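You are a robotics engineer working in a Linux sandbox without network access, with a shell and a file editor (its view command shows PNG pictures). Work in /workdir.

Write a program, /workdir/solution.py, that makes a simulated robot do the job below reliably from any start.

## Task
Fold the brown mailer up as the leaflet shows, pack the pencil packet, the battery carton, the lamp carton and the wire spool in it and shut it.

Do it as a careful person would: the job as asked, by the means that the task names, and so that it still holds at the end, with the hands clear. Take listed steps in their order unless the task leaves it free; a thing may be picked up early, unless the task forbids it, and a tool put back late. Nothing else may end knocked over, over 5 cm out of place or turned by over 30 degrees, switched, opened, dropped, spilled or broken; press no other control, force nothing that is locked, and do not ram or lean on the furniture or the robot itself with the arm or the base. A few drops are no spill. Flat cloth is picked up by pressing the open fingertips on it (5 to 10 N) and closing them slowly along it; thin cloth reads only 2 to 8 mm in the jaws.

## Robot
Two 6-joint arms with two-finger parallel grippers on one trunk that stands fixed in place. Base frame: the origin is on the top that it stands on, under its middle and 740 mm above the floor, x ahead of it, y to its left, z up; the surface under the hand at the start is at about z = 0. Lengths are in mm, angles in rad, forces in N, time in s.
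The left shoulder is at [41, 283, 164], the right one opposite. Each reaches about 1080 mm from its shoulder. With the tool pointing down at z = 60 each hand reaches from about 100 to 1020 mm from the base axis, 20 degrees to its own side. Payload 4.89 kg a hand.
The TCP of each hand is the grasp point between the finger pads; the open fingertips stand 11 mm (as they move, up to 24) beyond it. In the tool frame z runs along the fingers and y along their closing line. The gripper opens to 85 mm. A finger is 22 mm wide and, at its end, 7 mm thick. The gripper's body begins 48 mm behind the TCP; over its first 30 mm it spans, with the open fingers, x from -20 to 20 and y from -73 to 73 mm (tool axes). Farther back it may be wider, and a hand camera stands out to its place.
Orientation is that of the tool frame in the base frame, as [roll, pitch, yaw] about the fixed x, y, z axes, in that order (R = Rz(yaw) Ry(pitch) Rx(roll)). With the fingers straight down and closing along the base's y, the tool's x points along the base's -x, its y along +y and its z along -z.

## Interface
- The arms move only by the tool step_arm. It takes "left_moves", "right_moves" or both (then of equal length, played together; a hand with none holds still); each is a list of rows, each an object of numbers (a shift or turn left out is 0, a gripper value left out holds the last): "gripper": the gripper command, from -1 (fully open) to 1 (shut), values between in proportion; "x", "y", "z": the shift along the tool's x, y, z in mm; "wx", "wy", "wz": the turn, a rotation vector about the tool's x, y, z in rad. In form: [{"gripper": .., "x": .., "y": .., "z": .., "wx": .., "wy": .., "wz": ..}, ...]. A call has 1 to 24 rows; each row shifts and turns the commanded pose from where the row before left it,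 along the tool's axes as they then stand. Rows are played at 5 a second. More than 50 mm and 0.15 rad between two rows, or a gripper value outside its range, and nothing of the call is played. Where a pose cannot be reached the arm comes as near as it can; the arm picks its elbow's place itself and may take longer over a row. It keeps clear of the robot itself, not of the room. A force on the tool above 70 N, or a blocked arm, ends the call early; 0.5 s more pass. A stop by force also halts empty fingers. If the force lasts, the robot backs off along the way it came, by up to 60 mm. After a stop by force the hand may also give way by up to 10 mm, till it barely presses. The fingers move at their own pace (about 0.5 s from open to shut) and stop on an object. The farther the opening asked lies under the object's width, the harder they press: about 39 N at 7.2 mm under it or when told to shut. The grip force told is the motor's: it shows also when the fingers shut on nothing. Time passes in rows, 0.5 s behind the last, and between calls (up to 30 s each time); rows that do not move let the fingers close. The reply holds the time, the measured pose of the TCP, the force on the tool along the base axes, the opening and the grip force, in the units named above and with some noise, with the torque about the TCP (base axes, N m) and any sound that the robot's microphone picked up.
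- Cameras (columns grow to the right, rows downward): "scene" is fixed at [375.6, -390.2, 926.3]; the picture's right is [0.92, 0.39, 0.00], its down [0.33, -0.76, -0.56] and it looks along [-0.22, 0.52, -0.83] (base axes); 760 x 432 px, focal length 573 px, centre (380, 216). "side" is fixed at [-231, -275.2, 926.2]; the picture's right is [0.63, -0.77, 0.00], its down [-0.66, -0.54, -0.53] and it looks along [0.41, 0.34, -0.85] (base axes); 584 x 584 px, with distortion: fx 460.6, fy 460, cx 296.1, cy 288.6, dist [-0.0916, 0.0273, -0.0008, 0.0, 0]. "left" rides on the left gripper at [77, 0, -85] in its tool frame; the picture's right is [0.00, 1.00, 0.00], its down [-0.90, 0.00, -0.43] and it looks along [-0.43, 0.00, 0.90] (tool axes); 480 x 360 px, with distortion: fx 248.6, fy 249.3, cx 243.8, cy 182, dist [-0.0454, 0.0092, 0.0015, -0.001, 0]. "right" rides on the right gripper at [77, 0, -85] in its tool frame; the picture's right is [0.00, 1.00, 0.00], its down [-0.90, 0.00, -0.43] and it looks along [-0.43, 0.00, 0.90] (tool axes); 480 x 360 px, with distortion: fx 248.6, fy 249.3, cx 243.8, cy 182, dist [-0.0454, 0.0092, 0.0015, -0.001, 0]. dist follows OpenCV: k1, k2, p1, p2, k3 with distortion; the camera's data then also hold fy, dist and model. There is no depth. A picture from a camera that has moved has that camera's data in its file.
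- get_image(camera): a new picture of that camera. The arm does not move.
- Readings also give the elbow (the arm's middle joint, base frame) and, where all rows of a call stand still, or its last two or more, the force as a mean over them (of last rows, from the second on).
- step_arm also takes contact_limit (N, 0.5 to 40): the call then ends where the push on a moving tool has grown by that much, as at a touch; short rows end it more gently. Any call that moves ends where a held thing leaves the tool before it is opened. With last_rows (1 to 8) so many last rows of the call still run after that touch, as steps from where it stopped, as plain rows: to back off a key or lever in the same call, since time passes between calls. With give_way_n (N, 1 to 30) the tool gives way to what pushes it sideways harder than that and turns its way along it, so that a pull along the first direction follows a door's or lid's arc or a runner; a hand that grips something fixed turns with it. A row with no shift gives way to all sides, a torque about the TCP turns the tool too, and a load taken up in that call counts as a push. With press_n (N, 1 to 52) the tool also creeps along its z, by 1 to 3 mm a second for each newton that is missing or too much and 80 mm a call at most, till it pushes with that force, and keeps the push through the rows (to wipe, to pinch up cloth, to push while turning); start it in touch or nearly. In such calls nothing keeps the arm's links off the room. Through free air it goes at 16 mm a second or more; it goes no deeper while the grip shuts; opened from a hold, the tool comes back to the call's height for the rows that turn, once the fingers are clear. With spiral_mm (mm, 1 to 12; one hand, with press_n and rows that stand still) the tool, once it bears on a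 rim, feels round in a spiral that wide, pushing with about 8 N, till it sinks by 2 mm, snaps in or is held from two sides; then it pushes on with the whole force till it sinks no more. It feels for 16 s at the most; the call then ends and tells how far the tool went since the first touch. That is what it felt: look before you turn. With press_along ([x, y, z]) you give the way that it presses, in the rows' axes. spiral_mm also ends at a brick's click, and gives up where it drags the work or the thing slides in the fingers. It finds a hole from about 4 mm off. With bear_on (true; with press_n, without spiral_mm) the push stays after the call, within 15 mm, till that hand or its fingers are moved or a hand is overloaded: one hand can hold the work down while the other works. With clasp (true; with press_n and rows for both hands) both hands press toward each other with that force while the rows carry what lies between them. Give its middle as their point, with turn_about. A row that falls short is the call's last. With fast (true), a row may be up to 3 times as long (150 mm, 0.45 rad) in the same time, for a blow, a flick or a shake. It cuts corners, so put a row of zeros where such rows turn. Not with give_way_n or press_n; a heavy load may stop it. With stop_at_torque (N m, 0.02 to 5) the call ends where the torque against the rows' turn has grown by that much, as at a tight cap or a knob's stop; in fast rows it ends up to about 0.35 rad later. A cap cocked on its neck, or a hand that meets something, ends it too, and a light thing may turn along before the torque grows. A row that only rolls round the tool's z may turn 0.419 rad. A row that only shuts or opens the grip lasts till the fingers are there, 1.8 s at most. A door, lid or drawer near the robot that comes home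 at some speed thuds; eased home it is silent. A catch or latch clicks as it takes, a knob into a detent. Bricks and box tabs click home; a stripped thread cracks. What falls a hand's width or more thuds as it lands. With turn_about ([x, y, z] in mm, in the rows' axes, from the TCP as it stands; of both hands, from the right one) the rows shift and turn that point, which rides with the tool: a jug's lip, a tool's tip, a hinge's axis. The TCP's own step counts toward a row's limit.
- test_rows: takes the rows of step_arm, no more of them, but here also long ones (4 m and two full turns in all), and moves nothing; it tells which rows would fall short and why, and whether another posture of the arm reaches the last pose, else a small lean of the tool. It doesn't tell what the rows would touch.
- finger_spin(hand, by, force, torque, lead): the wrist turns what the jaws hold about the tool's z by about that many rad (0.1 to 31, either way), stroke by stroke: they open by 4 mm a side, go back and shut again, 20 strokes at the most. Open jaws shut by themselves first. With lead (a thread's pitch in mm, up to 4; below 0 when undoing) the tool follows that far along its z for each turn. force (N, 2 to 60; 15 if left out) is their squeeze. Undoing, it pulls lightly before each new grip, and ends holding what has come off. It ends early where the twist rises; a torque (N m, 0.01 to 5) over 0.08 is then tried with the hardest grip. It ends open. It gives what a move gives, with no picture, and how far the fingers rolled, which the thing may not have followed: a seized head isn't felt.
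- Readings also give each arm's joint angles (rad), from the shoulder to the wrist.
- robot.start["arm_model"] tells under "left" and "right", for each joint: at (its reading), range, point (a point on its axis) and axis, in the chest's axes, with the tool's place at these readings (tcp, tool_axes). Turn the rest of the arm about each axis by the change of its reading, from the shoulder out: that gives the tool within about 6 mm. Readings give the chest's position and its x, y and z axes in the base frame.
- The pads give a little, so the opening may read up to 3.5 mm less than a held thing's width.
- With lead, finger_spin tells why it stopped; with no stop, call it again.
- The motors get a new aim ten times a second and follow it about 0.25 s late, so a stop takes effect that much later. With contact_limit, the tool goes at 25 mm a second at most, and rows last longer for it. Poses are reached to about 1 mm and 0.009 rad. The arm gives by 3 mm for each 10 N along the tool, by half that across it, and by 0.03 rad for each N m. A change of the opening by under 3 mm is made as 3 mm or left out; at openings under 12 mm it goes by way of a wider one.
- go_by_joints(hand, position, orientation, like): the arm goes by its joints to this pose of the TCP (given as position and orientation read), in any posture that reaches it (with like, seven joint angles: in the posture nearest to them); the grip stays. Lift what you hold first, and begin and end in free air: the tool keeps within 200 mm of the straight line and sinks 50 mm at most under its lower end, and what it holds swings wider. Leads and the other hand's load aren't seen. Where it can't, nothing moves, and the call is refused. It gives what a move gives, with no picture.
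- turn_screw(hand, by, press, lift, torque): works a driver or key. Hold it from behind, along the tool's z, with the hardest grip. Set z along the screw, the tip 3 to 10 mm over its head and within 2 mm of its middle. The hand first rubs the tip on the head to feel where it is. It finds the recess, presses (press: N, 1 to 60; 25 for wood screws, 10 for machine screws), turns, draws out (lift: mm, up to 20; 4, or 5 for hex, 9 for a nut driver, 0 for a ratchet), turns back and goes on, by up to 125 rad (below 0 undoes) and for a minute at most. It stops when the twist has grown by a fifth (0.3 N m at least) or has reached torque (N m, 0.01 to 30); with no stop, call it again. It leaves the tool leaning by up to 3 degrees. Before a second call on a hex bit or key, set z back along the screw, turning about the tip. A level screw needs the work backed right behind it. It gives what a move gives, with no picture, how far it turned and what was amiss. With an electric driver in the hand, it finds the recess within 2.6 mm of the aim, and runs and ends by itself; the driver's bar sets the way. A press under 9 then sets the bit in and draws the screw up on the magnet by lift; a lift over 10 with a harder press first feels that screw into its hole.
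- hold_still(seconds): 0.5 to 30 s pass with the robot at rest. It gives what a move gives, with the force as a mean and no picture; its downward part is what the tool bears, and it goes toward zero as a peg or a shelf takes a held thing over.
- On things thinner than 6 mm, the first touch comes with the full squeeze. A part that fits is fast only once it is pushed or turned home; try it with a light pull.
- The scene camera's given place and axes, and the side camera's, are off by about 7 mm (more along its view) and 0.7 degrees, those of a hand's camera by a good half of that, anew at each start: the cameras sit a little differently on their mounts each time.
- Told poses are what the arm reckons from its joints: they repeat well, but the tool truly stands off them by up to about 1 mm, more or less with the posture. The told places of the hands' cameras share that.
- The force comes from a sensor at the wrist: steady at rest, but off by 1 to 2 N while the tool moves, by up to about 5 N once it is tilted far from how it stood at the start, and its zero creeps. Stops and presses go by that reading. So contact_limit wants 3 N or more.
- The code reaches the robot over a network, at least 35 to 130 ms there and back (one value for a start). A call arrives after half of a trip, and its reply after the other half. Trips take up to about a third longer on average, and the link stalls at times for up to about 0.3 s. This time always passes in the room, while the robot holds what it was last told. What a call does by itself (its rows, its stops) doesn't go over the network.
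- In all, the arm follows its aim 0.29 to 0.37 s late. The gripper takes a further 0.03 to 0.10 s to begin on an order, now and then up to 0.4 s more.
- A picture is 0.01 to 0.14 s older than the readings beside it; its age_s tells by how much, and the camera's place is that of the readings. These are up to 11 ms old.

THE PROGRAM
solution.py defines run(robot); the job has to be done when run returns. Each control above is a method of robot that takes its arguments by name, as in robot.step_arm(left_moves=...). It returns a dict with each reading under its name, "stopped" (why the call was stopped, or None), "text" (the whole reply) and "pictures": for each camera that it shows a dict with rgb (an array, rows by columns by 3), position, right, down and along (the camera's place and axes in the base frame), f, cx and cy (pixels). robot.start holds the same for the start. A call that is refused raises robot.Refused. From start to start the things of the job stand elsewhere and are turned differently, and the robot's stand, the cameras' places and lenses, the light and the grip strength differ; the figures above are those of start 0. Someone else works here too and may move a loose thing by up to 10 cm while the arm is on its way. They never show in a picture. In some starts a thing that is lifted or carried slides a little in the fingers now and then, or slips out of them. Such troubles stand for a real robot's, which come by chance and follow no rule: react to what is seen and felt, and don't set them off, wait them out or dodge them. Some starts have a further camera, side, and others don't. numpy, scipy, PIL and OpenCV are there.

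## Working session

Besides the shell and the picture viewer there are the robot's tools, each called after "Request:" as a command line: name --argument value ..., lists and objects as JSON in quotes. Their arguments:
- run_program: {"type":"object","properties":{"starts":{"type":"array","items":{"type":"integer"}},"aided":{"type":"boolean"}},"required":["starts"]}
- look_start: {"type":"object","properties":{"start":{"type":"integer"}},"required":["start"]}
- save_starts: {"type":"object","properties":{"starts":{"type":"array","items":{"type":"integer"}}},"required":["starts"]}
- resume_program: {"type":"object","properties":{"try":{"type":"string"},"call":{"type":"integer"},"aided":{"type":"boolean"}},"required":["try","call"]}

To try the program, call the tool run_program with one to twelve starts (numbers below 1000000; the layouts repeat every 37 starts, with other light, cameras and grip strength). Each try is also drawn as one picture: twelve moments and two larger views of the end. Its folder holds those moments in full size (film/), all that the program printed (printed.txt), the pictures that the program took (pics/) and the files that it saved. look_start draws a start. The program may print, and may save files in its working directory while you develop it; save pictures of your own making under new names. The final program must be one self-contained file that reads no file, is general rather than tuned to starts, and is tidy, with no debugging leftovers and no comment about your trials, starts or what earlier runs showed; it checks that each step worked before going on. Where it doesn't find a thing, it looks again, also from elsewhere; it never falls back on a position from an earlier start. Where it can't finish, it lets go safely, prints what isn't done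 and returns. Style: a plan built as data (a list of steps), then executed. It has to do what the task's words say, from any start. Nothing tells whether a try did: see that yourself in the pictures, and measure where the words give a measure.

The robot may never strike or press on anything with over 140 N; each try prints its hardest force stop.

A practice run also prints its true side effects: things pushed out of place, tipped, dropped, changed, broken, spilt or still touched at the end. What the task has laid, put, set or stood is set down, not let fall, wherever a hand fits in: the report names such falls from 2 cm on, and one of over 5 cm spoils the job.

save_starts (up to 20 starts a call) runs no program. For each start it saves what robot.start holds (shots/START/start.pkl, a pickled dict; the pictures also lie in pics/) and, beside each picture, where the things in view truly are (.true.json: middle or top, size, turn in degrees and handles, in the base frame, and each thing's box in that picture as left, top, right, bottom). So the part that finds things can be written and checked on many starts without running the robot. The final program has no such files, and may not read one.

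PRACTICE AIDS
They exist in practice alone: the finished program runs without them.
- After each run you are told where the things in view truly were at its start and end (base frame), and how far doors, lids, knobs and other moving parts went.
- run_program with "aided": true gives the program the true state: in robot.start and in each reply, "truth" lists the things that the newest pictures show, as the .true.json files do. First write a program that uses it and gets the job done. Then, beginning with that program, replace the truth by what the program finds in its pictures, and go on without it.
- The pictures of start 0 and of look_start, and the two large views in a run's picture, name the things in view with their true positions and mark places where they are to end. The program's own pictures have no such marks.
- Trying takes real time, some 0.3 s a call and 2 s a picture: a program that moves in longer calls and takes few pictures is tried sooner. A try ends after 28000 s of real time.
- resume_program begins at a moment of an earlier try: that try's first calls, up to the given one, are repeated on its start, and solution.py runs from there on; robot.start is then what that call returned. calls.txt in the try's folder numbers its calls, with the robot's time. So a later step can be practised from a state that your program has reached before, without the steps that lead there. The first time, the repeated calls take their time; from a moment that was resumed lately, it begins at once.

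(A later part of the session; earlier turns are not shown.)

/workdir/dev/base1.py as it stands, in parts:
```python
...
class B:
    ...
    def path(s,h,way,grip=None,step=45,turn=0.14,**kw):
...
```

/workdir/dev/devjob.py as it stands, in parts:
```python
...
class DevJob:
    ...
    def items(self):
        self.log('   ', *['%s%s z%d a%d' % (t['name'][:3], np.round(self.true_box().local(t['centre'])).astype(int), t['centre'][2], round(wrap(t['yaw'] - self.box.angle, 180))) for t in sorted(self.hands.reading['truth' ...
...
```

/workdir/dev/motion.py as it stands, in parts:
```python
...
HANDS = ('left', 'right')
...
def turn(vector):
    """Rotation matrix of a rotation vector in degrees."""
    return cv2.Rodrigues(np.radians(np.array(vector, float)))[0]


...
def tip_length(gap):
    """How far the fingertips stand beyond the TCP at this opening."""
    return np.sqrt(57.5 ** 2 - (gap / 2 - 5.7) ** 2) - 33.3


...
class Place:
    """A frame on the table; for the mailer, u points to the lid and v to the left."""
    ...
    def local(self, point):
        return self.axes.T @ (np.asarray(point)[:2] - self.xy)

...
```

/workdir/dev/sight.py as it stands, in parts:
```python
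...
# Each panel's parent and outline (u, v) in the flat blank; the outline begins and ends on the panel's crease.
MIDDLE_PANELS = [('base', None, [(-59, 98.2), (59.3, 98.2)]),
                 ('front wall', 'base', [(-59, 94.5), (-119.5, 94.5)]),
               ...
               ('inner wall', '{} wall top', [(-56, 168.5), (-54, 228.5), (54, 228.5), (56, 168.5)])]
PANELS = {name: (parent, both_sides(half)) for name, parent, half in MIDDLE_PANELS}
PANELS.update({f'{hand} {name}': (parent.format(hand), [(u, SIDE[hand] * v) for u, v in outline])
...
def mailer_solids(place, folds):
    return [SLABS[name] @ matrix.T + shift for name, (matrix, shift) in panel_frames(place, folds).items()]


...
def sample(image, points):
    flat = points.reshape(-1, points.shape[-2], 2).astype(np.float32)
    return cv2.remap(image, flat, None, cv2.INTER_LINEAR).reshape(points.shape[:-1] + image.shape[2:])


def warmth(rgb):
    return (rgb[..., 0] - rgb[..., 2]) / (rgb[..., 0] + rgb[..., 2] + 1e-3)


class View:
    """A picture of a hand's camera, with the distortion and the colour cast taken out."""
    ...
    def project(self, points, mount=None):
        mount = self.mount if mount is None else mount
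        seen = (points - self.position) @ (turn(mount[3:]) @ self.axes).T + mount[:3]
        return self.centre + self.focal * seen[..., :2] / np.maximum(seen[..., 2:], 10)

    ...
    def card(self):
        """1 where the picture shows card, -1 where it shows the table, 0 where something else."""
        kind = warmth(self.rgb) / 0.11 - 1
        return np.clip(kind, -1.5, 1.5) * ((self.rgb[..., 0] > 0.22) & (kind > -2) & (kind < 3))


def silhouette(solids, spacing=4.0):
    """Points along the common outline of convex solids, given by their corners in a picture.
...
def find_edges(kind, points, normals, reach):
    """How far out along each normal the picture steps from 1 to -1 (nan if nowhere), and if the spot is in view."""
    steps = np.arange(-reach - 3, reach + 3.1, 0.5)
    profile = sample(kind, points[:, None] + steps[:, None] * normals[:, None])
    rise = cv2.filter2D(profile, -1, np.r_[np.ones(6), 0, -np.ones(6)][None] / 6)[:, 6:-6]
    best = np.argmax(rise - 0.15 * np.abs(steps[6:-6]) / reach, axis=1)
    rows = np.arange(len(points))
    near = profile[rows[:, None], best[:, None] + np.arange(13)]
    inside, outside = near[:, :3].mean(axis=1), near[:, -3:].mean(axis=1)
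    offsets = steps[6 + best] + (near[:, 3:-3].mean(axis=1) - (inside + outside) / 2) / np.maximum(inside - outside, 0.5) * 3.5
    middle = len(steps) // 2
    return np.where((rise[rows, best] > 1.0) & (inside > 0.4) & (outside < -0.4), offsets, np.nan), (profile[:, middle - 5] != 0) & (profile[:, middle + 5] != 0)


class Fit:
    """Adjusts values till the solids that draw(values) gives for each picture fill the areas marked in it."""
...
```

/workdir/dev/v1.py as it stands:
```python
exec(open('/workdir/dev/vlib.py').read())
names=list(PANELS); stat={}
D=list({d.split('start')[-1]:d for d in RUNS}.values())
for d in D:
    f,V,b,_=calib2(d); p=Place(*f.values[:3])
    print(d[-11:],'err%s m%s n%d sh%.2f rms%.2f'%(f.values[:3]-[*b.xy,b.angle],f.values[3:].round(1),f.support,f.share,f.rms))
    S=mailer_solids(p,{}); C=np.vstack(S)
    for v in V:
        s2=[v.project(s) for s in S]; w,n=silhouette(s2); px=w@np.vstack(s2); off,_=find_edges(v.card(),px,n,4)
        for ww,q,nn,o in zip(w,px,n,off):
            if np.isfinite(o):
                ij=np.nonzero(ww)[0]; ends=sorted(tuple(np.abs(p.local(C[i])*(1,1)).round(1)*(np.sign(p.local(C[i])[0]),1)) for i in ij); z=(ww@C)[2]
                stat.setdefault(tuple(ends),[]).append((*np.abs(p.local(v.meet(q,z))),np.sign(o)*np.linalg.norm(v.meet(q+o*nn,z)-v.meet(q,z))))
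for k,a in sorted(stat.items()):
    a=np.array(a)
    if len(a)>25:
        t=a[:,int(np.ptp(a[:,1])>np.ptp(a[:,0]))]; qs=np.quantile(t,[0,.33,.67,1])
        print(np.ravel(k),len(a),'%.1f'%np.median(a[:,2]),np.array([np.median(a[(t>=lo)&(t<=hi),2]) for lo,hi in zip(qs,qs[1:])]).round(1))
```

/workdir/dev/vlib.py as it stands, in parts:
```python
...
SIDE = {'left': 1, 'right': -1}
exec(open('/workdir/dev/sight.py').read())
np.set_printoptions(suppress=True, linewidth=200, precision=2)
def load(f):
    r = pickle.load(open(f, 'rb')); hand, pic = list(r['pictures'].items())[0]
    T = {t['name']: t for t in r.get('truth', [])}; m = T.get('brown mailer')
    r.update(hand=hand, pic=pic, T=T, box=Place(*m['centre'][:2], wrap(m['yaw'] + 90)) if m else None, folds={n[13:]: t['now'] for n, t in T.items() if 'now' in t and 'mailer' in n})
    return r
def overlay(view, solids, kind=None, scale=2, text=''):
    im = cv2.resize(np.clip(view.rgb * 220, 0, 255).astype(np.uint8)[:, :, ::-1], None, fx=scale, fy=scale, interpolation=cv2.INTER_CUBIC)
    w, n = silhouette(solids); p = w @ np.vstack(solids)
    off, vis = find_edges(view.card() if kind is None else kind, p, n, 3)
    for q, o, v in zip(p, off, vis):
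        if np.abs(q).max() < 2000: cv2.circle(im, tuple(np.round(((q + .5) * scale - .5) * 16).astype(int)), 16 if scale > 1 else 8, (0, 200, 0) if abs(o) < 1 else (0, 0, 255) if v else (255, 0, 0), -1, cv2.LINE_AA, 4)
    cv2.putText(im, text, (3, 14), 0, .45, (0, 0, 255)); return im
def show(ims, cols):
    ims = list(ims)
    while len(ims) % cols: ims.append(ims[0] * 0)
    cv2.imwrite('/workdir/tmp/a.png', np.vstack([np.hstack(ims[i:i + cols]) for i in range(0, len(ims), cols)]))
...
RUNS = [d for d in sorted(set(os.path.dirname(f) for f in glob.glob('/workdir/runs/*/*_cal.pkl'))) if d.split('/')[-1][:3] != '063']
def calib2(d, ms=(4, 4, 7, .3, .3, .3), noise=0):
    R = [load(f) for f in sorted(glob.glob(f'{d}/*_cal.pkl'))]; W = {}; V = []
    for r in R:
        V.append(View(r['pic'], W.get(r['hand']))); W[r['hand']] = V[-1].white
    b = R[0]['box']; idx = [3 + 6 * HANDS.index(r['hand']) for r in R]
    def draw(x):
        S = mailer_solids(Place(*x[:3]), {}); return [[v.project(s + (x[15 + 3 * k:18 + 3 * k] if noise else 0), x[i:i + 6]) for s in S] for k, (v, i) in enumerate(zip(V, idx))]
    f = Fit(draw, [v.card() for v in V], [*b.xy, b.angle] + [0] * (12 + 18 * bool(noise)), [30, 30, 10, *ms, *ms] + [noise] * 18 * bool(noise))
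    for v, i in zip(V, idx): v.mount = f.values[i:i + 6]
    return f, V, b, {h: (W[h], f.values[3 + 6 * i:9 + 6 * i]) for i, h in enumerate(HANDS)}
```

```bash
cd /workdir/dev; python3 - <<'E'
s=open('sight.py').read()
a=s.index('MIDDLE_PANELS = '); b=s.index('PANELS = {name')
s=s[:a]+'''MIDDLE_PANELS = [('base', None, [(-59.3, 98.2), (59.3, 98.2)]),
                 ('front wall', 'base', [(-59.3, 94.5), (-120.5, 94.5)]),
                 ('back wall', 'base', [(59.3, 94.5), (122.4, 94.5)]),
                 ('lid', 'back wall', [(122.4, 86.7), (236, 86.7)]),
                 ('tuck flap', 'lid', [(236, 81.2), (269, 81.2), (277.5, 79.5), (284.5, 74.7), (289.2, 67.6), (290.9, 59)])]
EAR = [(62, 94.5), (62, 146), (64, 148.3), (104, 148.3), (116.8, 124.5), (118.6, 94.5)]
SIDE_PANELS = [('front ear', 'front wall', [(-u, v) for u, v in EAR]),
               ('back ear', 'back wall', EAR),
               ('lid wing', 'lid', [(124.5, 87), (126.5, 99), (139, 116.3), (156.5, 130.3), (174, 139.4), (209.5, 139.4), (228.4, 87)]),
               ('outer wall', 'base', [(-59.6, 98.2), (-59.6, 161), (59.6, 161), (59.6, 98.2)]),
               ('wall top', '{} outer wall', [(-55.2, 161), (-55.2, 168.5), (55.2, 168.5), (55.2, 161)]),
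               ('inner wall', '{} wall top', [(-55.2, 168.5), (-52.7, 227.4), (52.7, 227.4), (55.2, 168.5)]),
               ('front tab', '{} inner wall', [(-41.5, 227.4), (-41, 230.2), (-21, 230.2), (-20.5, 227.4)]),
               ('back tab', '{} inner wall', [(20.5, 227.4), (21, 230.2), (41, 230.2), (41.5, 227.4)])]
'''+s[b:]
open('sight.py','w').write(s)
E
python3 v1.py
```

```text
/081_start0 err[-0.04 -1.92  0.38] m[-0.1  1.1 -4.8  0.  -0.3 -0.   0.9  2.4 -4.3 -0.2 -0.5  0.5] n1054 sh0.88 rms0.23
/079_start1 err[ 1.17 -1.18  0.46] m[ 4.6  1.   3.4  0.1 -0.   0.2  2.4  3.   2.9 -0.1  0.1 -0. ] n897 sh0.76 rms0.16
061_start19 err[ 0.83 -1.26 -0.23] m[ 1.4 -0.4  4.2  0.3 -0.3  0.  -6.  -4.6 -5.9  0.3 -0.1  0.2] n1028 sh0.83 rms0.18
/061_start4 err[ 1.27  0.88 -0.29] m[-1.4  0.3 -2.4  0.1  0.1  0.2 -4.6 -1.9 -5.2  0.  -0.  -0.2] n771 sh0.78 rms0.18
/084_start3 err[-0.09 -0.81  0.3 ] m[  2.3   0.6  -3.3   0.1  -0.    0.1  -2.2   1.2 -15.7  -0.2  -0.1  -0.1] n1062 sh0.82 rms0.18
/079_start9 err[ 0.87  0.06 -0.56] m[-1.2 -0.5 -2.5 -0.3 -0.1 -0.   1.4  0.1  0.4  0.3  0.1  0.4] n921 sh0.74 rms0.14
081_start12 err[ 0.96 -0.23  0.22] m[-4.2  3.4 -4.2  0.2 -0.   0.3 -2.3 -2.  -5.8  0.1 -0.1  0. ] n940 sh0.78 rms0.14
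084_start15 err[ 1.35 -0.75 -0.36] m[-6.4  0.5 -8.4  0.  -0.1 -0.2 -1.1 -2.3  5.2  0.2  0.  -0.1] n754 sh0.71 rms0.20
/081_start8 err[ 1.81 -1.35 -0.02] m[-3.7 -2.  -2.2  0.3  0.1  0.2  3.  -0.6 -8.3  0.3 -0.3  0.2] n1234 sh0.91 rms0.15
084_start13 err[1.9  0.08 0.11] m[-4.2 -0.2 -0.5 -0.3  0.1 -0.1  1.8 -0.7  8.5  0.1 -0.2  0.2] n1139 sh0.88 rms0.21
/084_start6 err[ 0.54 -1.22  0.49] m[ 2.6 -6.8  1.4  0.3  0.3  0.2 -3.  -3.5 -2.9  0.4 -0.2  0.7] n907 sh0.81 rms0.20
[-120.5   94.5 -120.5   94.5] 1058 0.0 [-0.1  0.1  0. ]
[-118.6   94.5 -116.8  124.5] 236 -0.0 [-0.   0.  -0.1]
[-116.8  124.5 -104.   148.3] 162 -0.4 [-0.3 -0.4 -0.6]
[-104.   148.3  -64.   148.3] 312 0.1 [0.  0.2 0.1]
[-59.6  98.2 -59.6 161. ] 120 -0.0 [-0.   0.  -0.1]
[-55.2 161.  -55.2 168.5] 52 0.0 [-0. -0.  0.]
[-55.2 168.5 -52.7 227.4] 428 -0.0 [ 0.   0.  -0.1]
[-52.7 227.4  52.7 227.4] 603 0.1 [-0.2  0.4  0.1]
[-41.  230.2 -21.  230.2] 118 -0.1 [-0.1 -0.1 -0.1]
[ 21.  230.2  41.  230.2] 187 -0.0 [ 0.  -0.  -0.1]
[ 52.7 227.4  55.2 168.5] 680 -0.1 [-0.  -0.1 -0.2]
[ 55.2 161.   55.2 168.5] 76 0.2 [0.2 0.2 0.2]
[ 59.6  98.2  59.6 161. ] 136 -0.0 [ 0.1 -0.  -0.2]
[ 64.  148.3 104.  148.3] 572 0.1 [0.1 0.1 0.1]
[104.  148.3 116.8 124.5] 424 -0.3 [-0.2 -0.3 -0.7]
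[116.8 124.5 118.6  94.5] 457 0.0 [ 0.1  0.1 -0.1]
[122.4  86.7 236.   86.7] 127 0.0 [ 0.2 -0.2  0.1]
[126.5  99.  139.  116.3] 338 -0.1 [-0.1  0.1 -0.1]
[139.  116.3 156.5 130.3] 372 -0.1 [-0.2  0.  -0.2]
[156.5 130.3 174.  139.4] 331 0.2 [-0.1  0.2  0.7]
[174.  139.4 209.5 139.4] 639 0.1 [0.1 0.1 0.1]
[209.5 139.4 228.4  87. ] 1059 -0.0 [-0.1 -0.  -0. ]
[236.   81.2 269.   81.2] 603 0.1 [0.1 0.1 0.2]
[236.   86.7 236.   86.7] 62 -0.3 [-0.4 -0.3 -0.3]
[269.   81.2 277.5  79.5] 113 0.2 [0.6 0.1 0.2]
[277.5  79.5 284.5  74.7] 114 0.3 [0.3 0.3 0.6]
[284.5  74.7 289.2  67.6] 117 0.3 [0.3 0.2 0.3]
[289.2  67.6 290.9  59. ] 117 0.2 [0.2 0.1 0.2]
[290.9  59.  290.9  59. ] 1197 0.1 [0.1 0.1 0.1]
```

```bash
cd /workdir/dev; cat > v3.py <<'E'
exec(open('/workdir/dev/vlib.py').read())
import collections
S=collections.OrderedDict()
for f in sorted(glob.glob('/workdir/runs/0[78][0-9]*/*.pkl'),key=lambda f:f.split('/')[-1]):
    if f.split('/')[3][:3]<'078' or not os.path.basename(f)[:3].isdigit(): continue
    tag=os.path.basename(f)[4:-4]
    if tag in ('l_cal','r_cal','r_survey','l_item','l_held','l_laid'): continue
    r=load(f)
    for k,v in r['folds'].items(): S.setdefault(tag,{}).setdefault(k,[]).append(v)
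for tag,d in S.items():
    print(tag,'n',max(map(len,d.values())),' '.join('%s=%.0f..%.0f'%(''.join(w[0] for w in k.split()),min(v),max(v)) for k,v in sorted(d.items()) if np.abs(v).max()>1.5))
E
python3 v3.py
```

```text
l_plate n 13 bw=32..33 l=36..37 tf=6..6
r_back n 13 bw=62..63 l=-11..-6 rbe=-10..-9
r_front n 13 bw=62..63 fw=75..76 lbe=-10..-9 lfe=-16..-13 l=-11..-6 rbe=-10..-9
r_rears n 13 bw=63..64 fw=70..72 lbe=-10..-9 lfe=-16..-13 l=-12..-7 rbe=83..84 rfe=81..82
l_rears n 14 bw=63..64 fw=70..72 lbe=-10..-9 rbe=82..84 rfe=80..82
l_ears n 13 bw=47..64 fw=69..72 lbe=80..90 rbe=82..84 rfe=80..82
r_ears n 16 bw=48..64 fw=69..72 lbe=80..90 lfe=82..84 l=-14..-7 rbe=82..84 rfe=80..82
l_caged n 1 lbe=82..82 lfe=83..83 rbe=120..120 rfe=126..126 riw=41..41 row=103..103 rwt=33..33
l_drawn n 1 lbe=79..79 lfe=80..80 rbe=90..90 rfe=90..90 riw=38..38 row=90..90 rwt=54..54
l_right n 9 bw=88..91 fw=90..91 l=-12..-9 rbe=90..90 rfe=90..90 riw=85..89 row=90..90 rwt=90..95
l_carried n 9 bw=88..91 fw=90..91 l=-12..-9 rbe=90..90 rfe=90..90 riw=86..90 row=90..90 rwt=90..95
l_flat n 9 bw=88..90 fw=89..90 l=-15..-12 rbe=90..90 rfe=90..90 riw=86..90 row=90..90 rwt=90..95
l_tray n 9 bw=89..90 fw=89..90 lwt=93..95 l=-14..-13 rbe=90..90 rfe=90..90 riw=86..90 row=90..90 rwt=90..95
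l_ready n 9 bw=89..90 lbe=90..90 lfe=90..90 liw=85..88 low=90..90 lwt=92..94 l=-15..-12
l_packed n 9 bw=89..90 lbe=90..90 lfe=90..90 liw=85..88 low=90..90 lwt=92..94 l=-15..-12
l_wing n 9 lbe=90..90 lfe=90..90 liw=85..88 low=90..90 lwt=92..94 l=-7..-2 rlw=89..89 rwt=89..93
l_wings n 9 bw=90..90 lbe=90..90 liw=85..88 llw=89..89 low=90..90 lwt=92..94 rbe=90..90 rlw=89..89 rwt=89..93
l_shut n 9 lbe=90..90 liw=85..88 llw=89..89 low=90..90 lwt=92..94 rbe=90..90 riw=87..91 rlw=89..89 row=90..90 rwt=88..93
```

```bash
cd /workdir/dev; cat >> vlib.py <<'E'
NOM = {}
st = {}
for tag, ch in (('survey', {}), ('plate', {'back wall': 32, 'lid': 37, 'tuck flap': 6}), ('back', {'back wall': 63, 'lid': -9, 'tuck flap': 0, 'left back ear': -10, 'right back ear': -10}),
        ('front', {'front wall': 75, 'left front ear': -15, 'right front ear': -15}), ('rears', {'front wall': 71, 'right front ear': 82, 'right back ear': 83}), ('ears', {'left front ear': 82, 'left back ear': 82}),
        ('right', {'front wall': 90, 'back wall': 90, 'lid': -11, 'right front ear': 90, 'right back ear': 90, 'right outer wall': 90, 'right wall top': 92, 'right inner wall': 88, 'left front ear': 75, 'left back ear': 75}), ('carried', {}),
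        ('flat', {'left front ear': 90, 'left back ear': 90, 'lid': -13}), ('tray', {'left outer wall': 90, 'left wall top': 92, 'left inner wall': 88}), ('ready', {}), ('packed', {}), ('wing', {'right lid wing': 89, 'lid': -4}), ('wings', {'left lid wing': 89, 'lid': 0}), ('shut', {'lid': 91, 'tuck flap': 89})):
    st = dict(st, **ch); NOM[tag] = st
def cals():
    p = '/workdir/tmp/cals.pkl'
    if not os.path.exists(p): pickle.dump({d.split('start')[-1]: calib2(d)[3] for d in RUNS}, open(p, 'wb'))
    return pickle.load(open(p, 'rb'))
def viewof(f):
    r = load(f); return r, View(r['pic'], *cals()[f.split('/')[3].split('start')[1]][r['hand']])
def files(tag): return [f for f in sorted(glob.glob('/workdir/runs/*/[0-9]*_%s.pkl' % tag)) if f.split('/')[3][:3] >= '078']
E
cat > v4.py <<'E'
exec(open('/workdir/dev/vlib.py').read())
rng=np.random.default_rng(0); ims=[]
for tag in sys.argv[1:]:
    E=[];k=0
    for f in files(tag):
        r,v=viewof(f); b=r['box']
        if b is None: b=Place(*r['guess'])
        folds=NOM[tag[2:]]; free=[n for n in folds]
        draw=lambda x:[[v.project(s) for s in mailer_solids(Place(*x[:3]),dict(zip(free,x[3:])))]]
        t=time.time(); F=Fit(draw,[v.card()],[*(b.xy+rng.uniform(-4,4,2)),b.angle+rng.uniform(-2,2),*folds.values()],[10,10,4]+[4 if n in('lid','tuck flap') or abs(folds[n]-90)>2.5 else 1 for n in free])
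        E.append([*b.local(F.values[:2]),F.values[2]-b.angle,*F.doubt[:3],F.support,F.share,F.rms,time.time()-t])
        if k==2: ims.append(overlay(v,draw(F.values)[0],scale=1,text=tag))
        k+=1
    E=np.array(E); print('%-10s'%tag,'mean',E[:,:3].mean(0).round(1),'sd',E[:,:3].std(0).round(1),'max',np.abs(E[:,:3]).max(0).round(1),'doubt',E[:,3:6].max(0),'n>=%d sh %.2f..%.2f rms %.2f t %.1f'%(E[:,6].min(),E[:,7].min(),E[:,7].max(),E[:,8].max(),E[:,9].max()))
show(ims,4)
E
python3 v4.py r_survey l_plate r_back r_front r_rears l_rears l_ears r_ears l_right l_carried l_flat l_tray l_ready l_packed l_wing l_wings
```

```text
r_survey   mean [ 0.1 -1.2  0.1] sd [1.1 1.  0.3] max [3.1 3.8 0.4] doubt [0.36 0.59 0.16] n>=88 sh 0.53..0.87 rms 0.12 t 0.1
l_plate    mean [ 0.7 -0.2  0.1] sd [0.6 0.9 0.3] max [1.7 1.7 0.4] doubt [0.36 0.45 0.13] n>=111 sh 0.63..0.82 rms 0.16 t 0.1
r_back     mean [-1.  -1.8  0. ] sd [1.3 0.7 0.3] max [3.7 2.8 0.7] doubt [0.41 0.34 0.16] n>=87 sh 0.50..0.84 rms 0.13 t 0.1
r_front    mean [-1.3 -1.6  0.3] sd [1.3 0.8 0.2] max [3.4 2.9 0.5] doubt [0.84 0.63 0.24] n>=64 sh 0.44..0.85 rms 0.15 t 0.1
r_rears    mean [-1.1 -1.5  0.3] sd [1.2 0.5 0.3] max [3.3 2.1 0.6] doubt [0.72 0.45 0.21] n>=77 sh 0.48..0.93 rms 0.21 t 0.1
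l_rears    mean [0.8 0.5 0.3] sd [0.7 1.3 0.3] max [1.7 2.4 0.8] doubt [0.56 0.31 0.17] n>=112 sh 0.73..0.89 rms 0.14 t 0.1
l_ears     mean [0.9 0.3 0.2] sd [0.7 1.4 0.4] max [2.2 2.4 0.8] doubt [0.47 0.27 0.15] n>=134 sh 0.85..0.99 rms 0.15 t 0.1
r_ears     mean [-1.  -1.4  0.3] sd [1.2 0.8 0.3] max [2.7 2.5 0.6] doubt [0.78 0.54 0.22] n>=60 sh 0.39..0.95 rms 0.20 t 0.1
l_right    mean [1.  0.6 0.3] sd [0.9 1.3 0.4] max [2.3 2.5 1. ] doubt [0.52 0.38 0.19] n>=118 sh 0.86..0.97 rms 0.21 t 0.1
l_carried  mean [1.7 0.6 0.3] sd [0.9 1.4 0.4] max [2.9 2.5 1.2] doubt [0.21 0.33 0.09] n>=137 sh 0.90..0.97 rms 0.43 t 0.1
l_flat     mean [1.  0.7 0. ] sd [0.8 1.  0.2] max [2.5 2.5 0.3] doubt [0.44 0.35 0.16] n>=137 sh 0.90..0.98 rms 0.51 t 0.1
l_tray     mean [ 1.   0.  -0.1] sd [0.8 1.5 0.1] max [2.5 2.2 0.4] doubt [0.61 0.34 0.19] n>=113 sh 0.94..0.98 rms 0.58 t 0.1
l_ready    mean [ 1.   0.1 -0.1] sd [1.2 1.3 0.1] max [2.8 2.3 0.3] doubt [0.5  0.29 0.18] n>=113 sh 0.93..0.99 rms 0.54 t 0.1
l_packed   mean [1.2 0.1 0.1] sd [0.8 1.4 0.2] max [2.4 2.4 0.4] doubt [0.59 0.29 0.2 ] n>=109 sh 0.91..0.99 rms 0.55 t 0.1
l_wing     mean [1.4 0.  0.2] sd [1.2 1.3 0.3] max [2.7 1.8 0.6] doubt [0.5  0.28 0.19] n>=109 sh 0.93..0.98 rms 0.58 t 0.1
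l_wings    mean [ 1.4 -0.2 -0.1] sd [0.8 1.4 0.3] max [2.7 2.1 0.5] doubt [0.21 0.27 0.19] n>=130 sh 0.93..0.99 rms 0.57 t 0.1
```

View /workdir/tmp/a.png

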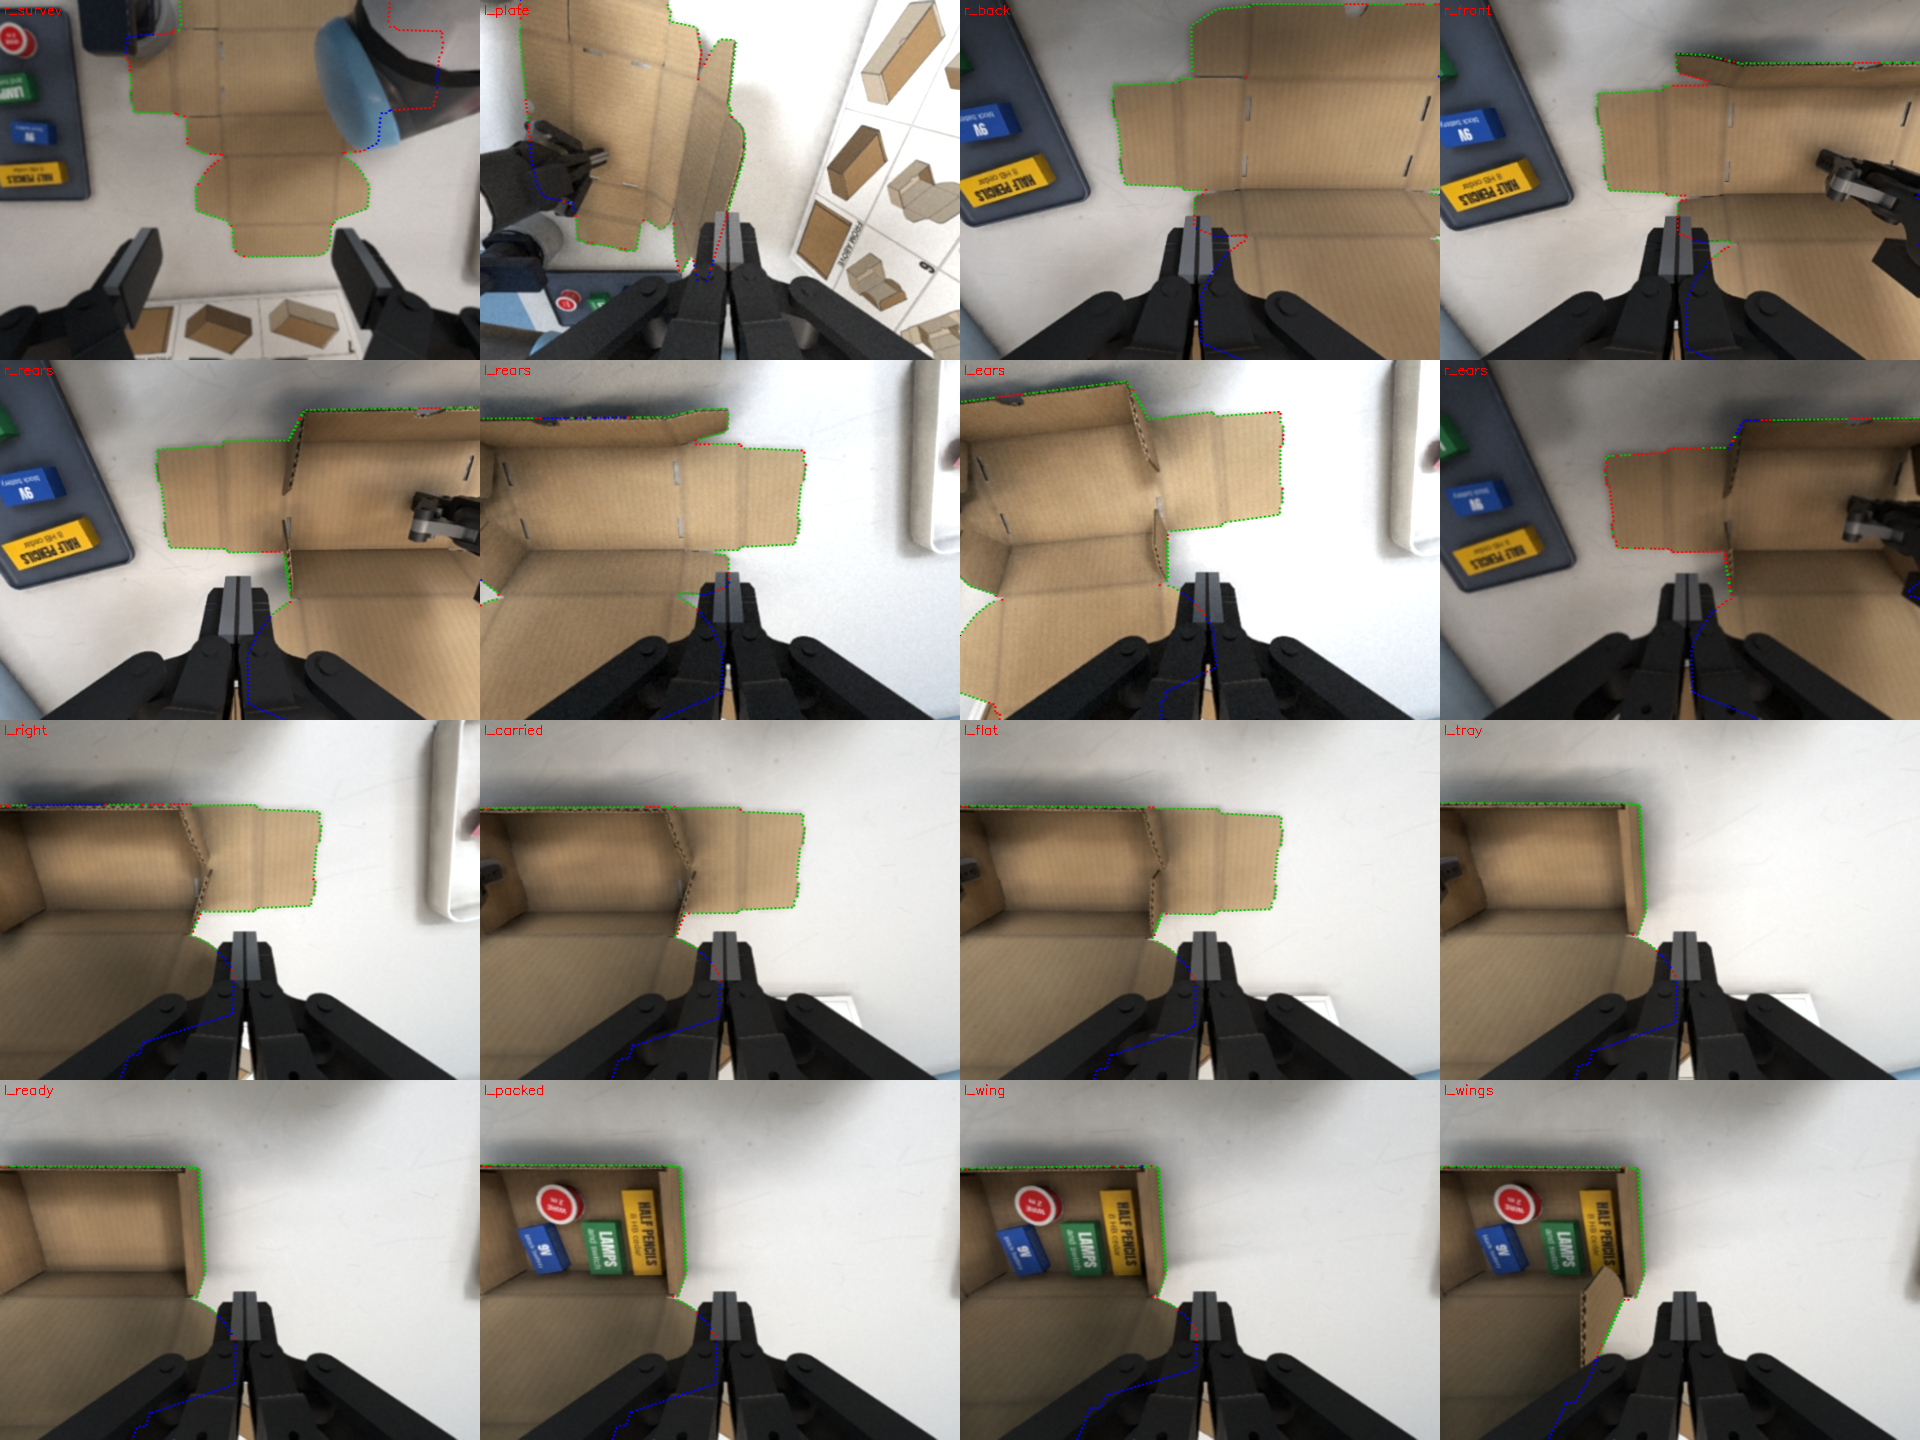

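```bash
cd /workdir/dev; cat > v5.py <<'E'
exec(open('/workdir/dev/vlib.py').read())
ims=[]
for f in files('r_ears'):
    r,v=viewof(f); k=v.card(); S=[v.project(s) for s in mailer_solids(r['box'],NOM['ears'])]; w,n=silhouette(S); p=w@np.vstack(S)
    ok=(p>10).all(1)&(p<(470,200)).all(1); a=sample(k,(p-6*n)[None,ok])[0]; b=sample(k,(p+6*n)[None,ok])[0]
    print(f.split('/')[3],np.percentile(a,[10,50,90]),np.percentile(b,[10,50,90]),np.median(sample(v.rgb,(p+6*n)[None,ok])[0],0))
def fingers(gap,thick=7.5): 
    z=tip_length(gap); return [np.array([(x,s*y,zz) for x in(-11,11) for y in (gap/2,gap/2+thick) for zz in (z,z-37.5)]) for s in(1,-1)]
for d in RUNS[4:8]:
    f=sorted(glob.glob(d+'/*l_cal.pkl'))[1]; r,v=viewof(f)
    R=r['reading']; ro=np.degrees(R['left_orientation']); ax=turn([0,0,ro[2]])@turn([0,ro[1],0])@turn([ro[0],0,0]); print(R['left_gripper_width'],(v.position-R['left_position'])@ax, (v.axes@ax).round(4).ravel())
    im=overlay(v,[v.project(s@ax.T+R['left_position']) for s in fingers(R['left_gripper_width'])],scale=4)
    ims.append(np.hstack([im[800:1300,300:700],im[800:1300,1250:1650]]))
show(ims,2)
E
python3 v5.py
```

```text
078_start4 [0.93 1.08 1.45] [-1.12 -0.83 -0.71] [0.63 0.61 0.58]
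079_start0 [0.98 1.09 1.5 ] [-0.95 -0.75 -0.39] [0.56 0.54 0.52]
079_start1 [1.27 1.43 1.5 ] [-0.86 -0.54 -0.38] [0.46 0.43 0.4 ]
079_start3 [1.07 1.23 1.5 ] [-1.34 -0.7  -0.57] [0.61 0.57 0.54]
079_start9 [1.26 1.42 1.5 ] [-0.95 -0.52 -0.4 ] [0.5  0.46 0.43]
081_start0 [1.01 1.12 1.5 ] [-1.   -0.77 -0.64] [0.57 0.55 0.53]
081_start12 [1.17 1.33 1.5 ] [-1.05 -0.61 -0.48] [0.48 0.46 0.44]
081_start15 [1.17 1.36 1.5 ] [-1.12 -0.56 -0.34] [0.54 0.51 0.49]
081_start3 [1.14 1.31 1.5 ] [-1.19 -0.68 -0.56] [0.56 0.54 0.51]
081_start8 [0.96 1.15 1.5 ] [-1.04 -0.79 -0.7 ] [0.53 0.51 0.5 ]
082_start3 [1.08 1.34 1.5 ] [-1.2  -0.66 -0.54] [0.53 0.51 0.49]
084_start13 [0.93 1.09 1.42] [-1.11 -0.83 -0.72] [0.62 0.61 0.59]
084_start15 [1.15 1.35 1.5 ] [-1.11 -0.6  -0.39] [0.55 0.53 0.5 ]
084_start3 [1.12 1.29 1.5 ] [-1.19 -0.66 -0.55] [0.6  0.57 0.54]
084_start6 [1.07 1.29 1.5 ] [-1.18 -0.66 -0.45] [0.52 0.5  0.48]
085_start6 [1.05 1.29 1.5 ] [-1.18 -0.66 -0.45] [0.51 0.49 0.47]
84.8 [ 76.    0.8 -83.7] [ 0.    1.    0.   -0.9   0.   -0.43 -0.43 -0.    0.9 ]
85.3 [ 75.85  -0.14 -83.33] [-0.    1.   -0.   -0.9  -0.   -0.43 -0.43  0.    0.9 ]
84.8 [ 76.13  -0.25 -83.2 ] [ 0.    1.   -0.   -0.9   0.   -0.43 -0.43  0.    0.9 ]
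85.2 [ 77.34   0.76 -83.56] [ 0.    1.   -0.   -0.9   0.   -0.43 -0.43  0.    0.9 ]
```

View /workdir/tmp/a.png

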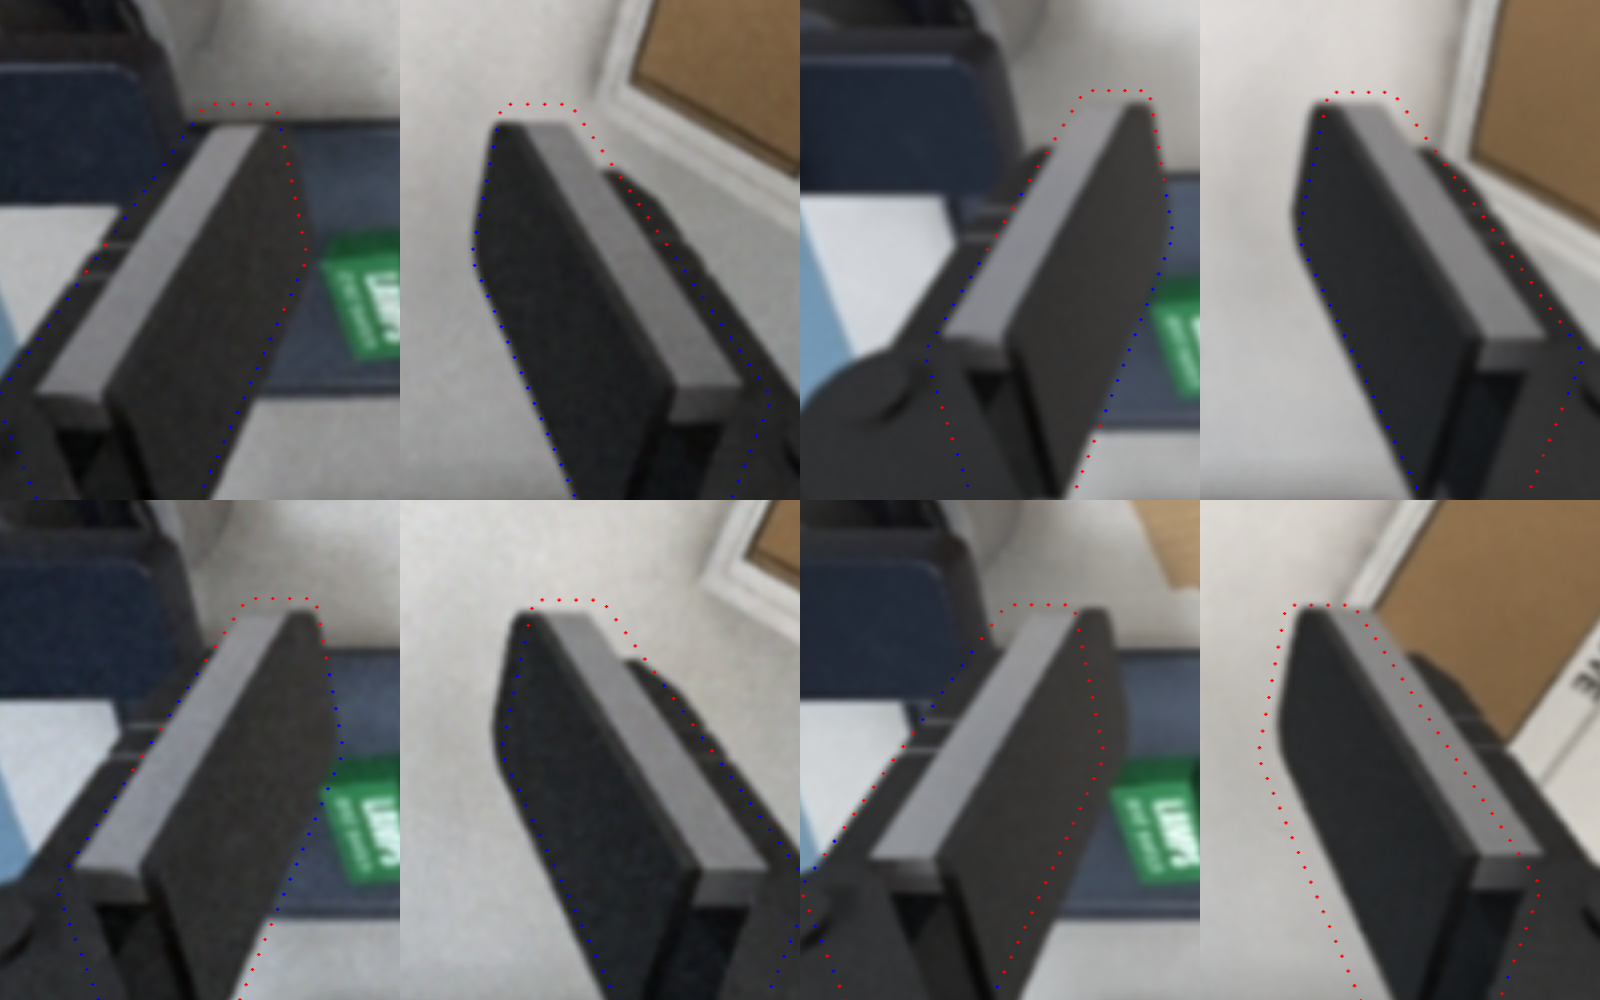

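```bash
cd /workdir/dev; python3 - <<'E'
s=open('sight.py').read()
s=s.replace('''        kind = warmth(self.rgb) / 0.11 - 1
        return np.clip(kind, -1.5, 1.5) * ((self.rgb[..., 0] > 0.22) & (kind > -2) & (kind < 3))
''','''        kind = warmth(self.rgb) / 0.11 - 1.2
        return kind * ((self.rgb[..., 0] > 0.22) & (np.abs(kind) < 2.3))

    def dark(self):
        return (0.38 - self.rgb.mean(axis=2)) / 0.2
''')
s=s.replace("rise = cv2.filter2D(profile, -1,","rise = cv2.filter2D(np.clip(profile, -1.2, 1.2), -1,")
s=s.replace("(inside > 0.4) & (outside < -0.4)","(inside > 0.3) & (outside < -0.2)")
open('sight.py','w').write(s)
s=open('vlib.py').read()
a=s.index('def calib2'); b=s.index('NOM = {}')
s=s[:a]+'''PAD = [11, 42.6, 44, 11, -26.5]
def calib2(d, ms=(4, 4, 7, .3, .3, .3), pad=None, free=False):
    R = [load(f) for f in sorted(glob.glob(f'{d}/*_cal.pkl'))]; W = {}; V = []; TF = []
    pad = np.array(PAD if pad is None else pad, float)
    for r in R:
        h = r['hand']; V.append(View(r['pic'], W.get(h))); W[h] = V[-1].white
        ro = np.degrees(r['reading'][h + '_orientation']); TF.append((turn([0, 0, ro[2]]) @ turn([0, ro[1], 0]) @ turn([ro[0], 0, 0]), r['reading'][h + '_position']))
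    b = R[0]['box']; idx = [3 + 6 * HANDS.index(r['hand']) for r in R]
    def draw(x):
        p = pad + (x[15:] if free else 0)
        pads = [np.array([(xx, s * y, z) for xx in (-p[0], p[0]) for y in p[1:3] for z in p[3:]]) for s in (1, -1)]
        S = mailer_solids(Place(*x[:3]), {})
        return [[v.project(s, x[i:i + 6]) for s in S] for v, i in zip(V, idx)] + [[v.project(s @ a.T + o, x[i:i + 6]) for s in pads] for v, i, (a, o) in zip(V, idx, TF)]
    f = Fit(draw, [v.card() for v in V] + [v.dark() for v in V], [*b.xy, b.angle] + [0] * (12 + 5 * free), [30, 30, 10, *ms, *ms] + [1] * 5 * free, (20, 14, 10, 6, 4, 3, 2, 2))
    for v, i in zip(V, idx): v.mount = f.values[i:i + 6]
    f.drawn = draw(f.values); f.cam = [(v.position - o) @ a for v, (a, o) in zip(V, TF)]
    return f, V, b, {h: (W[h], f.values[3 + 6 * i:9 + 6 * i]) for i, h in enumerate(HANDS)}
'''+s[b:]
open('vlib.py','w').write(s)
E
cat > v1.py <<'E'
exec(open('/workdir/dev/vlib.py').read())
D=list({d.split('start')[-1]:d for d in RUNS}.values()); A=[];ims=[]
for d in D:
    f,V,b,_=calib2(d,free=len(sys.argv)>1)
    print(d[-11:],'err%s m%s n%d sh%.2f rms%.2f'%((f.values[:3]-[*b.xy,b.angle]).round(1),f.values[3:].round(1),f.support,f.share,f.rms), np.ptp(f.cam[:3],axis=0).round(1)); A.append(f.values-np.r_[b.xy,b.angle,0*f.values[3:]])
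    im=overlay(V[2],f.drawn[8],V[2].dark(),scale=3); ims.append(np.hstack([im[600:1000,200:520],im[600:1000,920:1240]]))
print(np.mean(A,0),np.std(A,0),sep='\n'); show(ims[:6],2)
E
python3 v1.py free
```

```text
/081_start0 err[ 0.  -1.8  0.3] m[-0.1  1.3 -4.6  0.1 -0.2 -0.1  0.8  2.  -4.4 -0.3 -0.4  0.5 -1.1 -0.8  0.2  0.2  0.8] n1292 sh0.66 rms0.25 [1.3 2.1 0.5]
/079_start1 err[ 0.9 -1.   0.5] m[ 3.9  1.7  3.7  0.2  0.1  0.3  0.6  1.5  2.9 -0.3  0.2  0.1 -1.1 -0.4  0.7  0.   1. ] n1204 sh0.65 rms0.22 [1.  1.9 0.3]
061_start19 err[ 0.7 -1.3 -0.2] m[ 0.9 -3.4  3.5 -0.1 -0.2 -0.  -5.1 -6.5 -6.  -0.  -0.2  0.2  1.  -0.3  5.2  1.2  1.1] n1317 sh0.64 rms0.24 [1.1 1.  0.3]
/061_start4 err[ 1.3  1.1 -0.3] m[-1.5 -0.2 -2.2  0.1  0.2  0.2 -3.5 -1.4 -5.2  0.1 -0.2 -0.2 -1.2 -1.   0.3  0.1  0.9] n1017 sh0.60 rms0.23 [1.9 1.4 0.4]
/084_start3 err[-0.1 -0.8  0.3] m[  1.6   1.4  -3.2   0.2   0.1   0.1  -1.6  -0.  -15.7  -0.3  -0.2  -0.1  -1.4  -1.    0.6   0.7   0.9] n1377 sh0.66 rms0.26 [0.7 2.  0.4]
/079_start9 err[ 0.8 -0.  -0.6] m[ 1.7 -0.3 -1.9 -0.2 -0.5 -0.1 -0.3 -1.3  0.1  0.1  0.3  0.4 -0.3 -0.5  0.2 -0.   0.8] n1242 sh0.63 rms0.21 [1.9 1.  0.8]
081_start12 err[ 0.9 -0.4  0.2] m[-3.5  2.4 -4.3  0.1 -0.1  0.3 -3.3 -1.4 -5.5  0.2  0.   0.1 -1.1 -0.9  0.4 -0.   1.2] n1224 sh0.63 rms0.18 [1.9 1.4 0.6]
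084_start15 err[ 1.3 -0.9 -0.4] m[-5.4 -1.  -8.2 -0.2 -0.3 -0.2 -2.5 -1.5  5.5  0.3  0.2 -0.1 -1.1 -1.1  0.2  0.1  1.3] n1135 sh0.64 rms0.28 [1.8 1.4 1.1]
/081_start8 err[ 1.8 -1.3 -0. ] m[-1.4 -1.8 -2.   0.3 -0.2  0.1  2.2 -0.8 -8.2  0.3 -0.2  0.2 -0.8 -1.  -0.1  0.   0.8] n1542 sh0.74 rms0.19 [1.2 1.  0.8]
084_start13 err[1.9 0.2 0.1] m[-1.8 -2.2 -0.5 -0.5 -0.2 -0.3  0.7  0.6  8.6  0.3 -0.1  0.2 -0.3 -0.2 -0.2  0.1  0.5] n1384 sh0.71 rms0.24 [2.4 2.  0.2]
/084_start6 err[ 0.5 -1.3  0.5] m[ 1.1 -5.8  1.4  0.4  0.4  0.3 -2.4 -4.6 -3.3  0.3 -0.2  0.6 -1.1 -1.   0.2 -0.   1.1] n1123 sh0.62 rms0.26 [0.8 2.3 0.2]
[ 0.91 -0.69  0.03 -0.41 -0.71 -1.66  0.02 -0.08  0.06 -1.3  -1.22 -2.84  0.06 -0.06  0.17 -0.79 -0.74  0.71  0.23  0.94]
[0.6  0.78 0.35 2.52 2.38 3.41 0.25 0.24 0.2  2.15 2.38 6.48 0.23 0.21 0.24 0.65 0.31 1.45 0.37 0.21]
```

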